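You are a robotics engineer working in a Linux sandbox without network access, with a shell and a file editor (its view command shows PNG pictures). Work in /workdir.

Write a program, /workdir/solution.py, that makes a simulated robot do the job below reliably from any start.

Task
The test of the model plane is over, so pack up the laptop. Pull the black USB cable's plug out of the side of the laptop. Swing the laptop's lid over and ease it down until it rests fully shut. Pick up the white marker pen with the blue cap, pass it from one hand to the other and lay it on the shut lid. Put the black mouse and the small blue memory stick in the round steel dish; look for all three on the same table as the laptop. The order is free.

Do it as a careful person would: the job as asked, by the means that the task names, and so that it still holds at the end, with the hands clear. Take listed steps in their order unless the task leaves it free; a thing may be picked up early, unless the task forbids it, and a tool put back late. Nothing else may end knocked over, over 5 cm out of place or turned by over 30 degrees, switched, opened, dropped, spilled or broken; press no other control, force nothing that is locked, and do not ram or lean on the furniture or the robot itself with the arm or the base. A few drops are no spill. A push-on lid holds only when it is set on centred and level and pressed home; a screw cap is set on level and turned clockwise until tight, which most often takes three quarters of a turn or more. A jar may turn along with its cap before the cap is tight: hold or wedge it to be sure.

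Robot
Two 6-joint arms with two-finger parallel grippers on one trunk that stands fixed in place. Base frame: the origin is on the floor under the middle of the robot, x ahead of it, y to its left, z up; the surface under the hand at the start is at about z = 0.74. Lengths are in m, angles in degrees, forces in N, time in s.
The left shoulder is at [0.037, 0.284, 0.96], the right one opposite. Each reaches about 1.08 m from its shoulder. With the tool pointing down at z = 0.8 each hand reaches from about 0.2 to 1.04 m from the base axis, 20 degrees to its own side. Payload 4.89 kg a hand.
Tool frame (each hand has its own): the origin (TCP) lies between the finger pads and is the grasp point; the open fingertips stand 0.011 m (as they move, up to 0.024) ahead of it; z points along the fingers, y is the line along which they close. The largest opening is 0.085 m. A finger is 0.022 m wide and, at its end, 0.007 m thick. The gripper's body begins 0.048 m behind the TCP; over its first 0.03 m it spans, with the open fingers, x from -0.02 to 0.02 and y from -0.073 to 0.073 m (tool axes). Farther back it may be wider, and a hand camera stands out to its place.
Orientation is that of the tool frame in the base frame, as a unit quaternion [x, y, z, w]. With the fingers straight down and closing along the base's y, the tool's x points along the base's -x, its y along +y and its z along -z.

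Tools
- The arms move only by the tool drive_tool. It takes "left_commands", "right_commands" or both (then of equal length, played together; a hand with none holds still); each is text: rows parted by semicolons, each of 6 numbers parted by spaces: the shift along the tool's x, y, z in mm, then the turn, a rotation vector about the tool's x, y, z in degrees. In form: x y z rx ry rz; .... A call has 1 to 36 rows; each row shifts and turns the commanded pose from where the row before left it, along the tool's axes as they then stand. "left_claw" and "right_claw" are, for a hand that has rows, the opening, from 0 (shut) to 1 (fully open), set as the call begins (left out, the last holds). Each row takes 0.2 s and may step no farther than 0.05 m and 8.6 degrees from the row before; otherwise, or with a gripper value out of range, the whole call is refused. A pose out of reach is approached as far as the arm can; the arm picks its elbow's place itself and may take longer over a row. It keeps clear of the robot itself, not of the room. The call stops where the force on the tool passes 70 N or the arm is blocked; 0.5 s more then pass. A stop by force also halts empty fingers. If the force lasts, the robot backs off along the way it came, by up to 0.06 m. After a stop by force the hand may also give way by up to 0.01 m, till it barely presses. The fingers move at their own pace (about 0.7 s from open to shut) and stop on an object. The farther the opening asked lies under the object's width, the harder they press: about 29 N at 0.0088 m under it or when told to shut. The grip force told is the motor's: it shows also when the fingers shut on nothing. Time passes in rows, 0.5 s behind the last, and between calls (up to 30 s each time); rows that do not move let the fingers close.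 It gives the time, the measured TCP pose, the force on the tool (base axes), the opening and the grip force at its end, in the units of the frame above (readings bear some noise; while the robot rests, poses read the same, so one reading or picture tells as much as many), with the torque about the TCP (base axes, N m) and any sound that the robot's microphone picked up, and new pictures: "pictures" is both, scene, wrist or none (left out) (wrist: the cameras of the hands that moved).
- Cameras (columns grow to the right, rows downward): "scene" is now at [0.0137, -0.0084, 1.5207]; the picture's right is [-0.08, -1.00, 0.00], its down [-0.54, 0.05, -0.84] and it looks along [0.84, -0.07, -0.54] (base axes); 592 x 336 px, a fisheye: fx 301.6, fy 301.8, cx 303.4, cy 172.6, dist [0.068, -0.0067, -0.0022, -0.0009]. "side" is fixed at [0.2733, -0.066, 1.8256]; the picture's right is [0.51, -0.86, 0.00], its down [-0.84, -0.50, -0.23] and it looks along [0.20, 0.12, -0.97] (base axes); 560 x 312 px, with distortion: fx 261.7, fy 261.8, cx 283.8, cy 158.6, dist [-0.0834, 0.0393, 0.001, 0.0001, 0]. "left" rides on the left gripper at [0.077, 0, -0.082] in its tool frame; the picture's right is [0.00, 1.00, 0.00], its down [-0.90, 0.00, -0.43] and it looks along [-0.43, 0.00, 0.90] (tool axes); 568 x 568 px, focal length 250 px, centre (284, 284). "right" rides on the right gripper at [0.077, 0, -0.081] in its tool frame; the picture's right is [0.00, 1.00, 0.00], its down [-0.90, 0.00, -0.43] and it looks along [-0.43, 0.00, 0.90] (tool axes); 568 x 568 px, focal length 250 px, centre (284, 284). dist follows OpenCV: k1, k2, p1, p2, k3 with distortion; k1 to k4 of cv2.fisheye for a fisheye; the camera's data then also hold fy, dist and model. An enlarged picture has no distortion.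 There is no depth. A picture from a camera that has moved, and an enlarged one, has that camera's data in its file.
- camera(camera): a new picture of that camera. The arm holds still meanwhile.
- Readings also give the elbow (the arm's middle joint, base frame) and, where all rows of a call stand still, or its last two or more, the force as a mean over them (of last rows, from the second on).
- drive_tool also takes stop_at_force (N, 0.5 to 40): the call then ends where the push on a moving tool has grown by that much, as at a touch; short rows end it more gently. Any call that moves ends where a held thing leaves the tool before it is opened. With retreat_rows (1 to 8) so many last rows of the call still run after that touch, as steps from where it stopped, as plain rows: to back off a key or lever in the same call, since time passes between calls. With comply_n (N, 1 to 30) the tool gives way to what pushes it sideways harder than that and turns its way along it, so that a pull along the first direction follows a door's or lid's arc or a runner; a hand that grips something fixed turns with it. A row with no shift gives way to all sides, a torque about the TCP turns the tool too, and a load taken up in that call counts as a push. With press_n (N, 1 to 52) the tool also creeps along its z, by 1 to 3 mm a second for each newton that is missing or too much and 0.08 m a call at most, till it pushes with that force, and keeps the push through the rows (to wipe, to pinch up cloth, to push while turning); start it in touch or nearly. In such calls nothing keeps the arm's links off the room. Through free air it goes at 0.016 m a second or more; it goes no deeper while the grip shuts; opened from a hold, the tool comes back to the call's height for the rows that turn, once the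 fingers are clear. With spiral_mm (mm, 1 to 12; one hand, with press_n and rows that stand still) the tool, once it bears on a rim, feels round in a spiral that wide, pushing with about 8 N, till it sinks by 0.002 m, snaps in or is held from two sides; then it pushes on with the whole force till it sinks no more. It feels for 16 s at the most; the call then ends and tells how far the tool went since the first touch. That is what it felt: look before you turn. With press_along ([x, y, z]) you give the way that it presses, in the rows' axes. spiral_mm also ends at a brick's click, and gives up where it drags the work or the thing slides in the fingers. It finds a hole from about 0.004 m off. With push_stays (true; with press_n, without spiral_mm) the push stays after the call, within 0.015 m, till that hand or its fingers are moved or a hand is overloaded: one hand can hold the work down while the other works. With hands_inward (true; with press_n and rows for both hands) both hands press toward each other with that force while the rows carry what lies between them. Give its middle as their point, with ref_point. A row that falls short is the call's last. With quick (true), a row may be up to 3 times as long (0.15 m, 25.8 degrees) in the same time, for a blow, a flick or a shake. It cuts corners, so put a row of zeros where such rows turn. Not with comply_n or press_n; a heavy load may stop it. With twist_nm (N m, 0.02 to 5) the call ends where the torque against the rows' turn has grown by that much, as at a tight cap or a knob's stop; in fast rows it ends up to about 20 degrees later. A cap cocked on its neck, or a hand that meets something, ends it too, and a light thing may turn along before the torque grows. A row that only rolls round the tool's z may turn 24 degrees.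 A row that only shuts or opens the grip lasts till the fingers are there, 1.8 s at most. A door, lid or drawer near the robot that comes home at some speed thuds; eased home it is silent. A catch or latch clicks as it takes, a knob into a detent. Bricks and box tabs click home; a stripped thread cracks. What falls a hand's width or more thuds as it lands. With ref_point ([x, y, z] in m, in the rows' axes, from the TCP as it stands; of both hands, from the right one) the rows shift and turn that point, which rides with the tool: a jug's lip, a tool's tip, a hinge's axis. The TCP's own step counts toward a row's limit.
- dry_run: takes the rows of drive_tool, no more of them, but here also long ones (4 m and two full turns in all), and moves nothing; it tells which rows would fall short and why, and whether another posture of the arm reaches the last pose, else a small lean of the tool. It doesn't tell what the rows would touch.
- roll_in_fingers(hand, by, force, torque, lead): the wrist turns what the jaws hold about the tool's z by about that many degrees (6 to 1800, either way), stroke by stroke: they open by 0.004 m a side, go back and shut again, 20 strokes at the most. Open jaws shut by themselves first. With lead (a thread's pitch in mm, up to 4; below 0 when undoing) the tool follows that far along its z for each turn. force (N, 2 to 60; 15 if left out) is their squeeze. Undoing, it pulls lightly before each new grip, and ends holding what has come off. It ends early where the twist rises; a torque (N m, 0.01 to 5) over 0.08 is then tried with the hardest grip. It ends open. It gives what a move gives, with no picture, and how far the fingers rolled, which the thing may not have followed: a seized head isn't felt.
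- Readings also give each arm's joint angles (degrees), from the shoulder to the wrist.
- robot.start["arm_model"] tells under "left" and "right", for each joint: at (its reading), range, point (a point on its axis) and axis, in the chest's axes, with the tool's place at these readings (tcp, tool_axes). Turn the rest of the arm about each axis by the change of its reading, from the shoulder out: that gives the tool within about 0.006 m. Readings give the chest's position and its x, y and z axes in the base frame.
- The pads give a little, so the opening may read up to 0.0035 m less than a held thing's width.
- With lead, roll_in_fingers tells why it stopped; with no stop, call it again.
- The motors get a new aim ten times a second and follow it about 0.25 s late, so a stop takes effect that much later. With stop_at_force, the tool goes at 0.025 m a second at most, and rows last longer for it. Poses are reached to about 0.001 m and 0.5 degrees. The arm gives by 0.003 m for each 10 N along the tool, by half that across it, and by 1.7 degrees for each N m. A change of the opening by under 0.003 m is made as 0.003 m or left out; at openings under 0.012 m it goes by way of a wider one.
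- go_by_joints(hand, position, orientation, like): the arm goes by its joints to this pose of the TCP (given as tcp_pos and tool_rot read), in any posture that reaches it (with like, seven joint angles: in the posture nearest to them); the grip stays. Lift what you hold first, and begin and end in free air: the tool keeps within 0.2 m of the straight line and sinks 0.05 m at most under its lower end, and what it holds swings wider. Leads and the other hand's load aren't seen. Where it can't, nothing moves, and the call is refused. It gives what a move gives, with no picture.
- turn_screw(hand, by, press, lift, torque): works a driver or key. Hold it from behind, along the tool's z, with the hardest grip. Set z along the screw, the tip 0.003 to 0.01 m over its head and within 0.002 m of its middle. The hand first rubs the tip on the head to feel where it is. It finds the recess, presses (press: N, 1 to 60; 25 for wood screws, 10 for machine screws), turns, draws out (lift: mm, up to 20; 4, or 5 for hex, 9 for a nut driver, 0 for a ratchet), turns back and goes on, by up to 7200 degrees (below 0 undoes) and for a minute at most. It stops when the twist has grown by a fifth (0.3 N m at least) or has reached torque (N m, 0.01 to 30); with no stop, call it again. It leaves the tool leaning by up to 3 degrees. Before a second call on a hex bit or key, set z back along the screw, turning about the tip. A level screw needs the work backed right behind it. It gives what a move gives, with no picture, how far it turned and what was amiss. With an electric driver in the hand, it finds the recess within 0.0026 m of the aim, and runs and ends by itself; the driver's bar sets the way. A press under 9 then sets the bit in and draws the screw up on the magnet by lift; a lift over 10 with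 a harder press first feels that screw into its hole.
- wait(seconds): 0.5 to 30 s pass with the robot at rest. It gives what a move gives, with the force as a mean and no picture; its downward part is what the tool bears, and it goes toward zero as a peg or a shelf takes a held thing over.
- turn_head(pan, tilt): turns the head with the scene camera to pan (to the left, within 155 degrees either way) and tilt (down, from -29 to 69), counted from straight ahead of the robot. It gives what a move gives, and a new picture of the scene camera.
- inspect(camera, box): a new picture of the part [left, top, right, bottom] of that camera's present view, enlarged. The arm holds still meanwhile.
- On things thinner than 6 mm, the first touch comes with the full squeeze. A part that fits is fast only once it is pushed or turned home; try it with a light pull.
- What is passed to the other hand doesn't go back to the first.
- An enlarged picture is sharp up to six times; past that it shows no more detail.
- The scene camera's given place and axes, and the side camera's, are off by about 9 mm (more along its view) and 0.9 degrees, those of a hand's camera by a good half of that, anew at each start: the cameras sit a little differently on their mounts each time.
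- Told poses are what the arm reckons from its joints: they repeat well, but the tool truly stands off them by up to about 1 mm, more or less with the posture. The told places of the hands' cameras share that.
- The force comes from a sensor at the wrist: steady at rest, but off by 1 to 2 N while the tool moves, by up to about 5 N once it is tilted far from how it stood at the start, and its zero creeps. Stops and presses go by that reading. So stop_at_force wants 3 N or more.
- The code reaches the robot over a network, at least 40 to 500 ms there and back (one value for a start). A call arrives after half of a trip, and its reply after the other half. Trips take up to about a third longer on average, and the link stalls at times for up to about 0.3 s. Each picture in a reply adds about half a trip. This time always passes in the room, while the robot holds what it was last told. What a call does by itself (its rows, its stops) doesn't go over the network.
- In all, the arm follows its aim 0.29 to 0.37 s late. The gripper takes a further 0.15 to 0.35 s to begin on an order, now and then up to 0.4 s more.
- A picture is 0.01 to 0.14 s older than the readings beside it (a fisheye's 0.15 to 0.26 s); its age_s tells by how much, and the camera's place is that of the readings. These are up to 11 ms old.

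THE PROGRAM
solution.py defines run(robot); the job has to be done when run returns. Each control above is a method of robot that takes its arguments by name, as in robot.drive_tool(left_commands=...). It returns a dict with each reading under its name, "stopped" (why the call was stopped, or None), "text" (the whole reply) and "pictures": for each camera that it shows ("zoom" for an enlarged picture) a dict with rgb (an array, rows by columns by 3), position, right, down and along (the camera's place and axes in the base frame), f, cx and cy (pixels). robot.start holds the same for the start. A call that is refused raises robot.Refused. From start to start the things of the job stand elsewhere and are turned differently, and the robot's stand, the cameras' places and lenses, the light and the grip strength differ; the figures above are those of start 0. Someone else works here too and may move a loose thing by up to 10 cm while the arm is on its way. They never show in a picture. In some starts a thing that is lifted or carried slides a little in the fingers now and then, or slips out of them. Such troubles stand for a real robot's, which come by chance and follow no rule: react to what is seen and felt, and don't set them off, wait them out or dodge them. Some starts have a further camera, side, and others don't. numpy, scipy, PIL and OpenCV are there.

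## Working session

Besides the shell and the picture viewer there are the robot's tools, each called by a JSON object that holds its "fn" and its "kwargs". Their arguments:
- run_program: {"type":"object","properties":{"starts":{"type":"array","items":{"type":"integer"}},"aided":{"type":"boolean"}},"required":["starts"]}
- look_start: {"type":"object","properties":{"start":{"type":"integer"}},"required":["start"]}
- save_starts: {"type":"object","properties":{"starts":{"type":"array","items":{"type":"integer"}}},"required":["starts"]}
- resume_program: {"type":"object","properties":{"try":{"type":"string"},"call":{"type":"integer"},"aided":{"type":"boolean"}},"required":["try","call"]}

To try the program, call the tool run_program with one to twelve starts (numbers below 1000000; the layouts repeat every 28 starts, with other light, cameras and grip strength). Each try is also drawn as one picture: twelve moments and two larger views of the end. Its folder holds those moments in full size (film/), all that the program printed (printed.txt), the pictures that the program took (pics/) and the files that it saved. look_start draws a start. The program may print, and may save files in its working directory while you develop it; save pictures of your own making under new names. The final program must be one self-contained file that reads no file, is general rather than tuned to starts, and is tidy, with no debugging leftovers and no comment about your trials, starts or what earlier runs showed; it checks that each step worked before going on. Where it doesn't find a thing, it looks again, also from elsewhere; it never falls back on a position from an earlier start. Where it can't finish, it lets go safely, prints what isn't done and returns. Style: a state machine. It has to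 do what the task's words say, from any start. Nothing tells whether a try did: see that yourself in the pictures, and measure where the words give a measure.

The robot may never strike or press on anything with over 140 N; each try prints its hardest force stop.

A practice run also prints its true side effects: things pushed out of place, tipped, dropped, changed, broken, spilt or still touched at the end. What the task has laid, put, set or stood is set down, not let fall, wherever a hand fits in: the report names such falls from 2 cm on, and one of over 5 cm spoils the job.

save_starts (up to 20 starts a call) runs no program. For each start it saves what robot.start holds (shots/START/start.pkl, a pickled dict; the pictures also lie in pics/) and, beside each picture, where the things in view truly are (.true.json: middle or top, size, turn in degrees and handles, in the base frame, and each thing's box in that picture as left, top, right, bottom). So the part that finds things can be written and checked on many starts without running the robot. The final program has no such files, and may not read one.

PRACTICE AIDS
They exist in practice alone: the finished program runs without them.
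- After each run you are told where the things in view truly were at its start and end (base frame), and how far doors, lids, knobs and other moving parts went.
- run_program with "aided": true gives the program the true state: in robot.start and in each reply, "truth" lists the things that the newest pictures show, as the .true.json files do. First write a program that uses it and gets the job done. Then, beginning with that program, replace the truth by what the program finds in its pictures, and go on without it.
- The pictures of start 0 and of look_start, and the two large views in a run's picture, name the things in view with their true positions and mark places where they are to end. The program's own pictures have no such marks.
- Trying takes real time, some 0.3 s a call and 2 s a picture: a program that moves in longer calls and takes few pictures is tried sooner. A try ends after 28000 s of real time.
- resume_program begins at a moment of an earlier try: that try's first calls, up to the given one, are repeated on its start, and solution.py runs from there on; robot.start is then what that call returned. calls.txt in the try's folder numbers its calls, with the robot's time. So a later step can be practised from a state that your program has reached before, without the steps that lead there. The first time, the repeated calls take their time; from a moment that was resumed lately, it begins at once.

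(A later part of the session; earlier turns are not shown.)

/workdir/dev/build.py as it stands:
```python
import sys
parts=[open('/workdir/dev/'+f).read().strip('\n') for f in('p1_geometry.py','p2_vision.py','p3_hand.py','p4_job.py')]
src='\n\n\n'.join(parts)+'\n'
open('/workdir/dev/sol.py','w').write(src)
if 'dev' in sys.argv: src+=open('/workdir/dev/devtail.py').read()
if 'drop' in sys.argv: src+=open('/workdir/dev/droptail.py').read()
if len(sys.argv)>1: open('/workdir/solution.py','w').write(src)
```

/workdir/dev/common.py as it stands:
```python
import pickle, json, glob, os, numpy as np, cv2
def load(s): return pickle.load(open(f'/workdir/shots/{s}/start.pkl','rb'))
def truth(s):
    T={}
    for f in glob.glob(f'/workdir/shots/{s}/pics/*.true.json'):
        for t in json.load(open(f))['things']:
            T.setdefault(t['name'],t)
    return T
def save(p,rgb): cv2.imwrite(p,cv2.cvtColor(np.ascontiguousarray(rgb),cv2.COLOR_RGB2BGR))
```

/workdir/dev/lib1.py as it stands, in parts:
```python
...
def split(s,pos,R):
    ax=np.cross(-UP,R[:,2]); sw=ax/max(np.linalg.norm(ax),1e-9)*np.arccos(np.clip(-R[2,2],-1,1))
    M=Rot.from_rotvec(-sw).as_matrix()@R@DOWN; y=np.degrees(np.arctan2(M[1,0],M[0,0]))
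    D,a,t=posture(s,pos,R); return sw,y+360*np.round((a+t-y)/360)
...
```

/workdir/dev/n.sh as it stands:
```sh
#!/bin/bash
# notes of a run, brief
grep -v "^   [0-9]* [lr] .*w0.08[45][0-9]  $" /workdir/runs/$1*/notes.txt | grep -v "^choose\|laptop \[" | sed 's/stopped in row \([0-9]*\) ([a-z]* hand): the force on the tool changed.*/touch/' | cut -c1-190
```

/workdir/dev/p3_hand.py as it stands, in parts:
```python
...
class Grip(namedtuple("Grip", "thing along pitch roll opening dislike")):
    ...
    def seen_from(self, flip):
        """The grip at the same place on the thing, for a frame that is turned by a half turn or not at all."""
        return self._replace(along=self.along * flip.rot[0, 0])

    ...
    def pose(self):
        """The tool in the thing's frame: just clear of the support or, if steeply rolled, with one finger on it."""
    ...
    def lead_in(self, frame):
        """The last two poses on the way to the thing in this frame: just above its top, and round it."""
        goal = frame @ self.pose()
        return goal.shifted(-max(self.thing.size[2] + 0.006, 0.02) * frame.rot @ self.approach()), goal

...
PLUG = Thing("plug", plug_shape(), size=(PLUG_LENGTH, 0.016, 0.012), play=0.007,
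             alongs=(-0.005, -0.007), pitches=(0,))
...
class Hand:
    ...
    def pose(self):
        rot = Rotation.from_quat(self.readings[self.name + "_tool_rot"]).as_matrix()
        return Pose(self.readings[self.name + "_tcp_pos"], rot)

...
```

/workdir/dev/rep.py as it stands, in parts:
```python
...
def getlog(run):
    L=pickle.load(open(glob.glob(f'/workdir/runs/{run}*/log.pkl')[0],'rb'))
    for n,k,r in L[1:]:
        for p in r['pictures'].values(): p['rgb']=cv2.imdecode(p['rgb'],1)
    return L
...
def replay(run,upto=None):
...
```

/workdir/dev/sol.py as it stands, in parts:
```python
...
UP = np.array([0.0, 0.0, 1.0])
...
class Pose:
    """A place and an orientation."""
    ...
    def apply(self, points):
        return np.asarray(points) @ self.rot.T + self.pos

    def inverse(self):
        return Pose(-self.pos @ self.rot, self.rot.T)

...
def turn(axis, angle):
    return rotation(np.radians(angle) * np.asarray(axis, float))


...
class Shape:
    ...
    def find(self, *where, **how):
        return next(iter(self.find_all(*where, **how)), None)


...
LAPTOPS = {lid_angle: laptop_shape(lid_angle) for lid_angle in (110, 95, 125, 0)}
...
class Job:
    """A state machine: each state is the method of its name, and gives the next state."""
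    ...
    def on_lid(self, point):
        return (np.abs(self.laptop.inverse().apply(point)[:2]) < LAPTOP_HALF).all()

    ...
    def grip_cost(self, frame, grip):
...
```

```bash
cd /workdir/dev && for s in 213 215; do echo == $s; ./n.sh 024_start$s | awk '/TEST drop of mouse/{f=1} f' | head -42; done
```

```text
== 213
  SETBACK TEST drop of mouse at 0.27 roll 25
recover call 128
   129 r t285 p[0.6897, 0.013, 0.8488] F[-0.8, -1.8, 1.0] w0.0000  
   130 r t287 p[0.6897, 0.013, 0.8489] F[-0.6, -1.6, 0.9] w0.0101  
   131 r t289 p[0.6747, 0.0043, 0.8957] F[-0.9, -1.8, 0.2] w0.0101  
   132 r t290 p[0.6743, 0.0038, 0.9602] F[-1.2, -2.1, 0.9] w0.0101  
search call 133
  seen mouse [ 0.7315 -0.0423  0.7625] -105 s0.91 
survey call 143
  seen mouse [ 0.7427 -0.0345  0.74  ] -98 s0.93 
grasp call 161
   162 r t366 p[0.7431, -0.0313, 0.8459] F[-0.6, -0.9, 1.4] w0.0752  
  close look mouse d[0.7 0.6] yaw0.0 s0.95/0.93
   164 r t370 p[0.7428, -0.0325, 0.8052] F[-0.7, -0.3, 1.6] w0.0752 G 
  close look mouse d[1.  0.4] yaw-0.0 s0.94/0.93
   166 r t374 p[0.7427, -0.0324, 0.7804] F[-0.3, -0.7, 2.1] w0.0752 G touch
  SETBACK the right hand met something on its way in
recover call 166
search call 170
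  seen mouse [ 0.7315 -0.042   0.7625] -105 s0.90 
survey call 178
  seen mouse [ 0.7427 -0.0347  0.74  ] -98 s0.93 
grasp call 196
   197 r t441 p[0.7431, -0.032, 0.8453] F[-1.0, -0.9, 2.0] w0.0752  
  close look mouse d[0.5 0.1] yaw0.5 s0.95/0.93
   199 r t446 p[0.7424, -0.0335, 0.8043] F[-0.9, -1.1, 1.4] w0.0752 G 
  close look mouse d[ 0.8 -0.1] yaw0.0 s0.94/0.93
   201 r t449 p[0.7426, -0.0335, 0.7802] F[-0.6, -0.3, 1.9] w0.0752 G touch
  SETBACK the right hand met something on its way in
recover call 201
search call 205
  seen mouse [ 0.7315 -0.0418  0.7625] -105 s0.91 
survey call 213
  seen mouse [ 0.7427 -0.0347  0.74  ] -98 s0.93 
grasp call 231
   232 r t516 p[0.7433, -0.032, 0.8452] F[-0.5, -0.8, 1.4] w0.0752  
  close look mouse d[0.5 0.1] yaw0.0 s0.95/0.93
   234 r t520 p[0.7435, -0.0332, 0.8053] F[-1.0, -0.9, 1.3] w0.0752 G 
  close look mouse d[0.7 0.6] yaw0.5 s0.93/0.93
   236 r t524 p[0.7438, -0.0329, 0.7804] F[-0.5, -1.5, 2.2] w0.0752 G touch
  SETBACK the right hand met something on its way in
recover call 236
== 215
  SETBACK TEST drop of mouse at 0.29 roll 25
recover call 144
   145 r t266 p[0.6064, -0.002, 0.8488] F[3.0, -1.7, -0.5] w0.0000  
   146 r t267 p[0.6064, -0.002, 0.8488] F[3.0, -1.8, -0.5] w0.0099  
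   147 r t269 p[0.5912, -0.0103, 0.8952] F[3.1, -1.5, -0.8] w0.0099  
   148 r t270 p[0.5914, -0.0102, 0.9599] F[3.1, -1.2, -0.7] w0.0099  
search call 149
  seen mouse [ 0.6207 -0.0149  0.74  ] 70 s0.92 
survey call 157
  seen mouse [ 0.6235 -0.0142  0.74  ] 76 s0.90 
grasp call 175
   176 r t330 p[0.621, -0.0256, 0.8452] F[2.2, -0.8, 1.1] w0.0747  
  close look mouse d[ 0.9 -0.3] yaw-0.2 s0.92/0.90
   178 r t334 p[0.6208, -0.0245, 0.8047] F[1.9, -0.7, 1.2] w0.0747 G 
  close look mouse d[ 0.8 -0.1] yaw0.5 s0.91/0.90
   180 r t337 p[0.6215, -0.0246, 0.7803] F[1.9, -1.2, 2.1] w0.0752 G touch
  SETBACK the right hand met something on its way in
recover call 180
   181 r t338 p[0.6214, -0.0246, 0.7803] F[2.2, -0.9, 1.3] w0.0839  
   182 r t340 p[0.6174, -0.0394, 0.8271] F[2.1, -1.0, 0.9] w0.0839  
   183 r t342 p[0.6161, -0.0393, 0.9602] F[2.1, -1.2, 0.8] w0.0839  
   184 r t346 p[0.447, -0.579, 1.1209] F[0.0, 0.9, 0.1] w0.0839  
search call 184
   185 r t351 p[0.864, -0.1044, 0.9509] F[1.4, -0.3, 0.0] w0.0839  
   187 r t353 p[0.8635, -0.1718, 0.9505] F[2.2, -0.1, 0.5] w0.0839  
   189 r t359 p[0.64, -0.0138, 1.0583] F[0.5, 0.1, 0.3] w0.0839  
  seen mouse [ 0.6227 -0.014   0.74  ] 75 s0.90 
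survey call 190
   191 r t364 p[0.6346, -0.0343, 1.0026] F[0.6, 0.2, 1.2] w0.0839  
   193 r t366 p[0.7148, -0.018, 0.9882] F[-0.9, 0.6, 1.2] w0.0839  
   195 r t368 p[0.6108, -0.0339, 1.0036] F[1.3, 0.1, 0.3] w0.0839  
   197 r t370 p[0.5989, 0.0092, 1.0024] F[0.8, -0.2, -0.1] w0.0839  
   199 r t372 p[0.6864, -0.0143, 0.9782] F[-0.4, 0.6, 0.6] w0.0839  
   201 r t373 p[0.7424, -0.0476, 0.9645] F[-1.1, 0.8, 1.5] w0.0839  
   203 r t376 p[0.6112, 0.0058, 1.0043] F[0.5, 0.4, -0.3] w0.0839  
   205 r t378 p[0.7153, -0.0101, 0.988] F[-1.5, 0.7, 1.1] w0.0839  
   207 r t380 p[0.6344, 0.0063, 1.0032] F[0.2, 0.2, 0.2] w0.0839  
  seen mouse [ 0.6232 -0.0144  0.74  ] 75 s0.90 
grasp call 208
   209 r t394 p[0.6203, -0.0254, 0.845] F[1.9, -1.1, 1.3] w0.0752  
  close look mouse d[ 0.9 -0.3] yaw0.2 s0.92/0.90
   211 r t398 p[0.6203, -0.0244, 0.8045] F[1.9, -1.3, 1.6] w0.0752 G 
```

```bash
cd /workdir/dev && cat > t37.py <<'E'
from rep import *
L=getlog(sys.argv[1])
for i in range(int(sys.argv[2]),int(sys.argv[3])):
    n,k,r=L[i]
    h='left' if 'left_commands' in k else 'right'
    if n=='drive_tool': print(i,h[0],r[h+'_tcp_pos'],Rotation.from_quat(r[h+'_tool_rot']).as_matrix()[:,2].round(2),r[h+'_joint angles'],len(k[h+'_commands'].split(';')),(r['stopped'] or '')[:100],'|',' '.join(l for l in r['text'].split('\n') if 'short' in l)[:230])
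E
grep -n "TEST\|SETBACK" ../runs/024_start214/notes.txt -B1 | cut -c1-150 | head -60; python3 t37.py 024_start214 64 90
```

```text
61-   70 r t134 p[0.9755, -0.0949, 0.8435] F[0.3, -1.5, 3.5] w0.0000  
62:  SETBACK TEST drop of memory stick at 1.00 roll -55
--
70-   76 r t141 p[0.9315, -0.155, 0.9703] F[0.2, -2.0, 3.6] w0.0848  
71:  SETBACK the right hand fell short of its goal
--
74-   78 r t143 p[0.916, -0.1658, 0.9742] F[0.0, -2.1, 3.1] w0.0848  
75:  SETBACK the right hand fell short of its goal
--
78-   80 r t145 p[0.8931, -0.1832, 0.9797] F[-0.4, -1.6, 3.2] w0.0848  
79:  SETBACK the right hand fell short of its goal
--
82-   82 r t146 p[0.8562, -0.2122, 0.988] F[-0.3, -1.9, 2.9] w0.0848  
83:  SETBACK the right hand fell short of its goal
--
93-   89 r t163 p[0.9099, -0.0956, 0.9659] F[0.0, -0.2, 0.4] w0.0848  
94:  SETBACK the right hand fell short of its goal
--
136-   127 r t236 p[0.8828, -0.0471, 0.8475] F[0.4, -1.6, 2.8] w0.0000  
137:  SETBACK TEST drop of mouse at 0.71 roll -25
--
150-   138 r t257 p[0.8846, -0.1177, 0.9998] F[0.1, -0.7, 0.6] w0.0853  
151:  SETBACK the right hand fell short of its goal
--
160-   145 r t273 p[0.883, -0.117, 1.0005] F[0.0, -0.6, 0.4] w0.0853  
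161:  SETBACK the right hand fell short of its goal
--
170-   152 r t288 p[0.8828, -0.1172, 1.0006] F[0.0, -0.9, 0.7] w0.0853  
171:  SETBACK the right hand fell short of its goal
--
180-   159 r t305 p[0.8842, -0.1175, 0.9988] F[-0.1, -1.0, 0.9] w0.0853  
181:  SETBACK the right hand fell short of its goal
--
190-   166 r t322 p[0.8832, -0.1169, 1.0007] F[-0.5, -0.8, 1.3] w0.0853  
191:  SETBACK the right hand fell short of its goal
--
200-   173 r t338 p[0.8846, -0.1182, 0.999] F[-0.3, -0.7, 0.7] w0.0853  
201:  SETBACK the right hand fell short of its goal
64 r [0.4491, -0.2949, 0.7794] [ 0.    0.57 -0.82] [-22.1, 16.7, 0.0, 141.4, 143.4, 57.9, 64.2] 3  | 
65 r [0.5398, 0.0298, 0.8152] [ 0.    0.57 -0.82] [19.4, 33.7, 0.0, 111.7, 158.5, 57.3, 113.9] 16  | 
66 r [0.9988, -0.0634, 0.8291] [ 0.45  0.36 -0.82] [9.2, 71.6, 0.0, 36.2, 139.6, 73.9, 156.0] 20  | 
67 r [0.9988, -0.0635, 0.854] [ 0.45  0.36 -0.82] [9.2, 69.9, 0.0, 35.9, 137.6, 73.9, 156.0] 1  | 
68 r [0.9756, -0.0951, 0.8434] [ 0.05  0.88 -0.47] [-1.4, 80.0, 0.0, 22.1, 104.8, 28.1, 161.3] 9  | 
69 r [0.9755, -0.0949, 0.8435] [ 0.04  0.88 -0.47] [-1.4, 79.9, 0.0, 22.1, 104.8, 28.1, 161.3] 1  | 
70 r [0.9755, -0.0949, 0.8435] [ 0.04  0.88 -0.47] [-1.4, 79.9, 0.0, 22.1, 104.8, 28.1, 161.3] 1  | 
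71 r [0.9755, -0.0949, 0.8435] [ 0.04  0.88 -0.47] [-1.4, 79.9, 0.0, 22.1, 104.8, 28.1, 161.3] 1  | 
72 r [0.9755, -0.0949, 0.8435] [ 0.04  0.88 -0.47] [-1.4, 79.9, 0.0, 22.1, 104.8, 28.1, 161.3] 1  | 
73 r [0.9737, -0.1204, 0.8858] [ 0.05  0.88 -0.47] [-3.0, 75.3, 0.0, 24.7, 99.7, 28.0, 157.9] 5  | 
74 r [0.9731, -0.1207, 0.9588] [ 0.04  0.88 -0.47] [-3.0, 72.2, 0.0, 20.2, 92.1, 28.1, 157.9] 2  | 
75 r [0.9397, -0.1491, 0.9692] [-0.09  0.84 -0.53] [-4.3, 76.2, 0.0, 4.3, 63.9, 33.5, 138.3] 28  | right hand out of reach, approached as far as the arm can: row 2 (row 2: joint 3 at its end (1 is at the shoulder); short by 0.008 m and 2.0 degrees)
76 r [0.9315, -0.155, 0.9703] [-0.12  0.84 -0.54] [-4.5, 75.5, 0.0, 4.8, 61.3, 34.6, 134.7] 25  | right hand out of reach, approached as far as the arm can: row 1 (row 1: joint 3 at its end (1 is at the shoulder); short by 0.017 m and 5.0 degrees)
77 r [0.9237, -0.16, 0.9718] [-0.14  0.82 -0.55] [-4.7, 75.2, 0.0, 4.2, 58.8, 36.1, 132.4] 26  | right hand out of reach, approached as far as the arm can: row 1 (row 1: joint 3 at its end (1 is at the shoulder); short by 0.017 m and 5.0 degrees)
78 r [0.916, -0.1658, 0.9742] [-0.16  0.81 -0.56] [-4.9, 75.7, 0.0, 2.2, 55.3, 37.3, 129.2] 24  | right hand out of reach, approached as far as the arm can: row 1 (row 1: joint 3 at its end (1 is at the shoulder); short by 0.017 m and 5.0 degrees)
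79 r [0.9074, -0.1715, 0.9761] [-0.19  0.8  -0.57] [-5.1, 74.4, 0.0, 3.6, 53.9, 38.9, 127.2] 25  | right hand out of reach, approached as far as the arm can: row 1 (row 1: joint 3 at its end (1 is at the shoulder); short by 0.017 m and 5.0 degrees)
80 r [0.8931, -0.1832, 0.9797] [-0.23  0.77 -0.6 ] [-5.4, 74.1, 0.0, 2.3, 49.8, 41.8, 122.8] 24  | right hand out of reach, approached as far as the arm can: row 1 (row 1: joint 3 at its end (1 is at the shoulder); short by 0.007 m and 2.0 degrees)
81 r [0.8781, -0.1948, 0.9822] [-0.27  0.74 -0.62] [-5.7, 73.6, 0.0, 1.5, 46.3, 45.0, 118.4] 24  | right hand out of reach, approached as far as the arm can: row 1 (row 1: joint 3 at its end (1 is at the shoulder); short by 0.008 m and 2.0 degrees)
82 r [0.8562, -0.2122, 0.988] [-0.33  0.68 -0.65] [-6.0, 70.8, 0.0, 4.6, 44.1, 49.9, 112.6] 22  | right hand out of reach, approached as far as the arm can: row 2 (row 2: joint 3 at its end (1 is at the shoulder); short by 0.026 m and 7.0 degrees)
83 r [0.4515, -0.5808, 1.1199] [ 0.  0. -1.] [-40.9, -12.3, 0.0, 104.3, 92.0, 89.8, -41.0] 23  | 
84 r [0.9105, -0.0841, 0.9498] [ 0.3   0.09 -0.95] [12.8, 54.5, 0.0, 43.9, 116.5, 89.0, 154.0] 23  | 
86 r [0.912, -0.0933, 0.9657] [ 0.04  0.15 -0.99] [10.3, 72.5, 0.0, 1.1, 77.3, 81.6, 93.2] 36  | right hand out of reach, approached as far as the arm can: row 10 (row 10: joint 3 at its end (1 is at the shoulder); short by 0.003 m and 3.0 degrees)
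88 r [0.9107, -0.0948, 0.9661] [ 0.03  0.15 -0.99] [10.3, 70.8, 0.0, 4.4, 78.8, 81.9, 90.3] 24  | right hand out of reach, approached as far as the arm can: row 1 (row 1: joint 3 at its end (1 is at the shoulder); short by 0.003 m and 3.0 degrees)
89 r [0.9099, -0.0956, 0.9659] [ 0.03  0.14 -0.99] [10.3, 72.1, 0.0, 1.8, 77.1, 82.2, 87.3] 22  | right hand out of reach, approached as far as the arm can: row 1 (row 1: joint 3 at its end (1 is at the shoulder); short by 0.003 m and 3.0 degrees)
```

```bash
cd /workdir/dev && ./n.sh 024_start219 | awk '/TEST drop of mem/{f=1} f' | grep -v "^   [0-9]* [lr] t.*, \(0\.9[5-9]\|1\.\)[0-9]*\] F" | head -70;  ./n.sh 024_start218 | awk '/TEST drop of mouse/{f=1} f' | grep -v "^   [0-9]* [lr] t.*, \(0\.9[5-9]\|1\.\)[0-9]*\] F" | head -40
```

```text
  SETBACK TEST drop of memory stick at 1.00 roll 55
recover call 70
   71 r t145 p[0.9559, -0.0708, 0.8436] F[-2.5, 0.0, -0.4] w0.0000  
   72 r t147 p[0.9559, -0.0708, 0.8436] F[-2.6, -0.1, -0.5] w0.0101  
   73 r t149 p[0.9314, -0.0657, 0.886] F[-2.3, -0.1, 0.1] w0.0101  
search call 75
  seen memory stick [ 0.9184 -0.0503  0.754 ] -128 s0.00 
survey call 77
  seen memory stick [ 0.9255 -0.0411  0.754 ] 52 s0.94 
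grasp call 95
   96 r t198 p[0.9322, -0.0453, 0.8438] F[0.7, -1.5, -0.6] w0.0317  
  close look memory stick d[1.2 1. ] yaw0.0 s0.99/0.94
   98 r t202 p[0.9328, -0.0433, 0.8036] F[0.1, -1.6, -1.1] w0.0317 G 
  close look memory stick d[1.2 0.5] yaw0.0 s0.99/0.94
   100 r t205 p[0.9309, -0.0413, 0.7848] F[-0.1, -1.5, -0.5] w0.0317 G 
   101 r t206 p[0.9305, -0.0403, 0.7846] F[-0.4, -1.3, -1.1] w0.0185  
  grip (np.float64(-0.008), -35, -10, 0.032, 0.132)
lift call 101
   102 r t208 p[0.9305, -0.0403, 0.7966] F[-0.6, -1.4, -1.7] w0.0185  
stow call 102
   103 r t210 p[0.9811, -0.0995, 0.8322] F[-0.5, -1.2, -0.6] w0.0185  
   105 r t216 p[0.9825, -0.1004, 0.7847] F[-0.6, -1.9, 0.0] w0.0185 G touch
   106 r t217 p[0.9824, -0.1, 0.7849] F[-1.2, 0.1, -0.5] w0.0271  
   107 r t219 p[0.9825, -0.1008, 0.8342] F[-0.5, -1.2, -1.8] w0.0276  
verify call 107
search call 110
  seen mouse [ 0.4863 -0.1895  0.74  ] 69 s0.94 
survey call 112
  seen mouse [ 0.4857 -0.1897  0.74  ] 68 s0.94 
grasp call 130
   131 r t264 p[0.4813, -0.2001, 0.8454] F[0.5, -1.9, -1.1] w0.0749  
  close look mouse d[1.3 0. ] yaw0.7 s0.95/0.94
   133 r t268 p[0.482, -0.1993, 0.8046] F[-0.3, -1.5, -0.6] w0.0749 G 
  close look mouse d[ 0.9 -0.2] yaw-0.0 s0.95/0.94
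   135 r t272 p[0.4816, -0.1993, 0.7631] F[0.1, -1.2, -0.8] w0.0749 G 
   136 r t274 p[0.4813, -0.1994, 0.7633] F[-0.4, -1.0, -1.2] w0.0571  
  grip (np.float64(0.007), -35, 0, 0.075, 0.0)
lift call 136
   137 r t276 p[0.4817, -0.1994, 0.775] F[-0.4, -1.1, -2.8] w0.0571  
   138 r t279 p[0.5254, 0.0124, 0.8066] F[-0.6, -1.6, -2.5] w0.0571  
stow call 138
   139 r t283 p[0.9113, -0.0405, 0.8268] F[-1.1, -1.0, -1.8] w0.0571  
   140 r t284 p[0.9114, -0.0406, 0.8511] F[-0.1, -1.1, -2.0] w0.0571  
   141 r t286 p[0.9049, -0.032, 0.8498] F[-1.6, -1.1, -1.3] w0.0571  
   142 ['heard: click, click, click, click']
   142 r t287 p[0.9049, -0.0319, 0.8498] F[-1.5, -0.9, -0.5] w0.0775  
   143 r t289 p[0.9049, -0.0319, 0.8498] F[-1.5, -1.1, -0.6] w0.0000  
  SETBACK TEST drop of mouse at 1.00 roll 25
recover call 143
   144 r t290 p[0.9049, -0.0319, 0.8498] F[-1.4, -1.0, -0.4] w0.0000  
   145 r t292 p[0.9049, -0.0319, 0.8498] F[-1.5, -1.2, -0.6] w0.0101  
   146 r t294 p[0.8874, -0.0338, 0.8957] F[-1.2, -0.8, -0.8] w0.0101  
search call 148
  seen mouse [ 0.9657 -0.0829  0.754 ] 5 s0.00 
survey call 150
  SETBACK a closer look shows no mouse
  seen mouse [ 0.9657 -0.0829  0.754 ] 5 s0.00 
recover call 168
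search call 169
  seen mouse [ 0.9657 -0.0829  0.754 ] 5 s0.00 
verify call 171
review call 173
  SETBACK TEST drop of mouse at 0.38 roll 25
recover call 148
   149 r t313 p[0.5962, -0.0139, 0.8492] F[0.1, -0.3, -1.3] w0.0000  
   150 r t314 p[0.5962, -0.0139, 0.8492] F[0.2, 0.0, -1.3] w0.0100  
   151 r t316 p[0.6093, -0.0265, 0.896] F[0.4, -0.6, -1.2] w0.0100  
search call 153
  seen mouse [ 0.5919 -0.0217  0.74  ] 40 s0.92 
survey call 159
  seen mouse [ 0.5918 -0.0218  0.74  ] 40 s0.94 
grasp call 177
   178 r t372 p[0.5827, -0.0294, 0.8441] F[2.3, 0.4, 0.9] w0.0752  
  close look mouse d[-0.3 -0.4] yaw0.2 s0.96/0.94
   180 r t376 p[0.5829, -0.0292, 0.8047] F[1.9, 0.4, 0.7] w0.0752 G 
  close look mouse d[0. 0.] yaw-0.2 s0.96/0.94
   182 r t380 p[0.5825, -0.0295, 0.7627] F[2.1, 0.1, 0.8] w0.0752 G 
   183 r t382 p[0.5824, -0.0296, 0.7628] F[1.8, 0.4, 0.6] w0.0573  
  grip (np.float64(0.007), -45, 0, 0.075, 0.04)
lift call 183
   184 r t383 p[0.5821, -0.0296, 0.7747] F[2.5, 1.1, -0.5] w0.0573  
   185 r t386 p[0.4186, 0.0078, 0.8057] F[2.4, 0.4, -0.4] w0.0573  
   186 r t387 p[0.4114, 0.0078, 0.8052] F[2.1, -0.1, -0.5] w0.0573  
  SETBACK the right hand fell short of its goal
recover call 186
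   187 r t388 p[0.4115, 0.0078, 0.8053] F[2.5, 0.2, -0.5] w0.0573  
   188 r t391 p[0.5821, -0.0309, 0.826] F[1.5, 0.1, -0.6] w0.0573  
   189 r t396 p[0.5829, -0.0304, 0.7634] F[2.8, 0.8, 1.2] w0.0573 G touch
   190 r t398 p[0.583, -0.0304, 0.7634] F[2.0, 0.3, 0.8] w0.0668  
   191 r t400 p[0.5823, -0.0302, 0.8132] F[2.6, 0.4, 0.3] w0.0668  
   192 r t401 p[0.5824, -0.0302, 0.8133] F[2.2, 0.2, 0.4] w0.0755  
   193 r t403 p[0.5673, -0.0428, 0.8596] F[2.5, 0.4, -0.3] w0.0755  
search call 195
  seen mouse [ 0.5905 -0.0232  0.74  ] 39 s0.92 
survey call 201
  seen mouse [ 0.5907 -0.0231  0.74  ] 40 s0.94 
grasp call 219
   220 r t460 p[0.5822, -0.0303, 0.8453] F[1.5, 0.3, 0.5] w0.0752  
  close look mouse d[-0.2  0.2] yaw-0.2 s0.95/0.94
   222 r t464 p[0.5811, -0.0309, 0.8049] F[1.3, 0.5, 0.5] w0.0752 G 
  close look mouse d[-0.4 -0. ] yaw0.2 s0.95/0.94
   224 r t468 p[0.5814, -0.0306, 0.7633] F[1.5, 0.3, 0.6] w0.0752 G 
```

```bash
cd /workdir/dev && cp bak023/p*.py . && python3 build.py && cat > t38.py <<'E'
# best grip's least room, with the laptop as a slab; laptop refit from the dish survey
from rep import *
import re
class Slab:
    def __init__(s,pose,extent): s.inv,s.extent=pose.inverse(),np.array(extent)
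    def room(s,balls): return np.min(np.linalg.norm(np.maximum(np.abs(s.inv.apply(balls[:,:3]))-s.extent,0),axis=1)-balls[:,3])
run=sys.argv[1]
og=Job.grasp; osv=Hand.survey; out=[]; last={}
def survey(h,t):
    last['p']=osv(h,t); return last['p']
Hand.survey=survey
osc=Job.scout_dish
def scout(j):
    st=osc(j); t=time.time(); L=LAPTOPS[0].find(last['p'],j.laptop.pos,0.02); last['fit']=(j.laptop,L,time.time()-t); return st
Job.scout_dish=scout
def grasp(j):
    th,h,seen=j.chore,j.hand,j.seen; keep=j.surroundings; res=[]
    if th is PLUG: last['plugfit']=j.laptop
    for sur in (keep,keep+([] if j.on_lid(seen.pos) else [Slab(j.laptop,[0.108,0.158,0.0225])])):
        j.surroundings=sur
        flips=[Pose(rot=turn(UP,y)) for y in((0,) if th is PLUG else (0,180))]
        flip,g=min([(f,g.seen_from(f)) for f in flips for g in th.grips],key=lambda w:j.grip_cost(seen@w[0],w[1]))
        room=min(o.room(b) for o in sur for p in g.lead_in(seen@flip) for b in h.parts(p,g.opening))
        res.append('a%d p%d r%d %.1f'%(1000*g.along,g.pitch,g.roll,min(1000*room,99)))
    j.surroundings=keep; out.append('%s[%s]'%(th.name[:3],res[0] if res[0]==res[1] else ' -> '.join(res)))
    return og(j)
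Job.grasp=grasp
import io,contextlib
with contextlib.redirect_stdout(io.StringIO()): replay(run)
a,b,t=last['fit']; c=last.get('plugfit',a)
print(run,*out,'| lap first',(1000*(a.pos-c.pos))[:2].round(),'refit',b and ((1000*(b.pos-c.pos)).round(),round(b.yaw-c.yaw,1),round(b.score,2)),'%.1fs'%t)
E
ls -d ../runs/02[0-3]_start* | xargs -n1 basename | OWN=1 timeout 570 xargs -P2 -n1 python3 t38.py 2>&1 | sed 's/np.float64//g; s/array//g'
```

```text
020_start190 mem[a0 p-35 r0 99.0] mou[a-7 p-35 r0 99.0 -> a-7 p-35 r0 72.6] plu[a-5 p0 r0 -3.3] mar[a-40 p-15 r0 10.0] | lap first [ 6. -0.] refit (([ 2., -1., -4.]), (-0.0), (0.79)) 1.5s
020_start189 mem[a0 p-35 r0 99.0] mem[a0 p-35 r0 7.9] mou[a7 p-35 r0 19.4] plu[a-7 p0 r0 1.1] mar[a25 p0 r0 5.1] | lap first [ 0. -2.] refit (([-2., -1., -1.]), (0.0), (0.88)) 2.2s
020_start206 mem[a0 p-35 r0 99.0] mou[a-7 p-35 r0 99.0 -> a-7 p-35 r0 80.4] plu[a-7 p0 r0 -0.7] mar[a25 p15 r22 3.3] | lap first [1. 4.] refit (([-2., -2., -3.]), (-0.4), (0.8)) 1.5s
020_start207 mem[a0 p-35 r0 99.0] mou[a-7 p-35 r0 99.0 -> a-7 p-35 r0 69.2] plu[a-7 p0 r0 0.1] mar[a-25 p0 r0 15.5] | lap first [ 2. -1.] refit (([-2., -1., -1.]), (-0.1), (0.73)) 1.4s
020_start216 mem[a0 p-35 r0 99.0] mou[a-7 p-35 r0 99.0 -> a-7 p-35 r0 82.9] plu[a-7 p0 r0 0.6] mar[a25 p15 r16 5.7 -> a-25 p15 r0 3.3] | lap first [-0.  4.] refit (([-2.,  1., -4.]), (0.1), (0.85)) 1.2s
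020_start221 mem[a0 p-35 r0 99.0] mou[a7 p-35 r0 19.4] plu[a-7 p0 r0 -1.8] mar[a-40 p-30 r0 3.6] | lap first [1. 9.] refit (([-3., -1., -4.]), (-0.1), (0.89)) 1.6s
Traceback (most recent call last):
  File "/workdir/dev/t38.py", line 29, in <module>
    with contextlib.redirect_stdout(io.StringIO()): replay(run)
                                                    ~~~~~~^^^^^
  File "/workdir/dev/rep.py", line 29, in replay
    try: job.run()
         ~~~~~~~^^
  File "<string>", line 835, in run
  File "<string>", line 867, in recover
  File "<string>", line 730, in set_opening
  File "/workdir/dev/rep.py", line 21, in call
    assert n==name,(s.i,n,name)
           ^^^^^^^
AssertionError: (70, 'camera', 'drive_tool')
020_start223 mem[a8 p-35 r0 99.0] mou[a7 p-35 r0 99.0] plu[a-7 p0 r0 -0.8] mar[a-12 p-15 r10 -0.4] | lap first [-1.  0.] refit (([-2., -2., -4.]), (-0.1), (0.81)) 1.9s
Traceback (most recent call last):
  File "/workdir/dev/t38.py", line 29, in <module>
    with contextlib.redirect_stdout(io.StringIO()): replay(run)
                                                    ~~~~~~^^^^^
  File "/workdir/dev/rep.py", line 29, in replay
    try: job.run()
         ~~~~~~~^^
  File "<string>", line 835, in run
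  File "<string>", line 1019, in stow
  File "<string>", line 1223, in carry
  File "<string>", line 711, in move
  File "<string>", line 696, in drive
  File "/workdir/dev/rep.py", line 21, in call
    assert n==name,(s.i,n,name)
           ^^^^^^^
AssertionError: (68, 'camera', 'drive_tool')
Traceback (most recent call last):
  File "/workdir/dev/t38.py", line 29, in <module>
    with contextlib.redirect_stdout(io.StringIO()): replay(run)
                                                    ~~~~~~^^^^^
  File "/workdir/dev/rep.py", line 29, in replay
    try: job.run()
         ~~~~~~~^^
  File "<string>", line 835, in run
  File "<string>", line 1019, in stow
  File "<string>", line 1223, in carry
  File "<string>", line 711, in move
  File "<string>", line 696, in drive
  File "/workdir/dev/rep.py", line 21, in call
    assert n==name,(s.i,n,name)
           ^^^^^^^
AssertionError: (67, 'camera', 'drive_tool')
Traceback (most recent call last):
  File "/workdir/dev/t38.py", line 29, in <module>
    with contextlib.redirect_stdout(io.StringIO()): replay(run)
                                                    ~~~~~~^^^^^
  File "/workdir/dev/rep.py", line 29, in replay
    try: job.run()
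         ~~~~~~~^^
  File "<string>", line 835, in run
  File "<string>", line 1019, in stow
  File "<string>", line 1223, in carry
  File "<string>", line 711, in move
  File "<string>", line 696, in drive
  File "/workdir/dev/rep.py", line 21, in call
    assert n==name,(s.i,n,name)
           ^^^^^^^
AssertionError: (67, 'camera', 'drive_tool')
022_start212 mem[a0 p-35 r0 99.0] mou[a-7 p-35 r0 19.7] plu[a-7 p0 r0 0.9] mar[a0 p-30 r0 4.5] | lap first [ -1. -11.] refit (([-2.,  0., -4.]), (0.2), (0.89)) 1.3s
022_start213 mem[a8 p-35 r0 99.0] mem[a8 p-35 r0 15.0] mou[a7 p-35 r0 99.0] plu[a-7 p0 r0 1.4] mar[a-40 p-15 r0 4.1] | lap first [-9.  7.] refit (([-2., -1., -5.]), (-0.1), (0.86)) 1.1s
022_start214 mem[a0 p-35 r0 99.0] mou[a7 p-35 r0 99.0] plu[a-7 p0 r0 -0.2] mar[a40 p0 r10 9.1] | lap first [-5.  2.] refit (([-2.,  1., -4.]), (0.0), (0.86)) 1.6s
022_start215 mem[a0 p-35 r0 99.0] mem[a0 p-35 r0 99.0] mou[a7 p-35 r0 99.0] plu[a-7 p0 r0 0.5] mar[a-40 p-15 r10 5.9] | lap first [ 5. -2.] refit (([-1., -3., -3.]), (1.1), (0.77)) 1.1s
022_start217 mem[a0 p-35 r0 11.9] mou[a7 p-35 r0 99.0] plu[a-5 p0 r0 -3.1] mar[a25 p0 r0 5.5] | lap first [  6. -10.] refit (([-2., -1., -2.]), (0.0), (0.84)) 1.2s
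022_start218 mem[a0 p-35 r0 99.0] mou[a-7 p-35 r0 99.0 -> a-7 p-35 r0 72.9] plu[a-7 p0 r0 0.7] mar[a-40 p-15 r0 10.3] | lap first [7. 0.] refit (([-1., -2., -0.]), (-0.2), (0.79)) 1.4s
```

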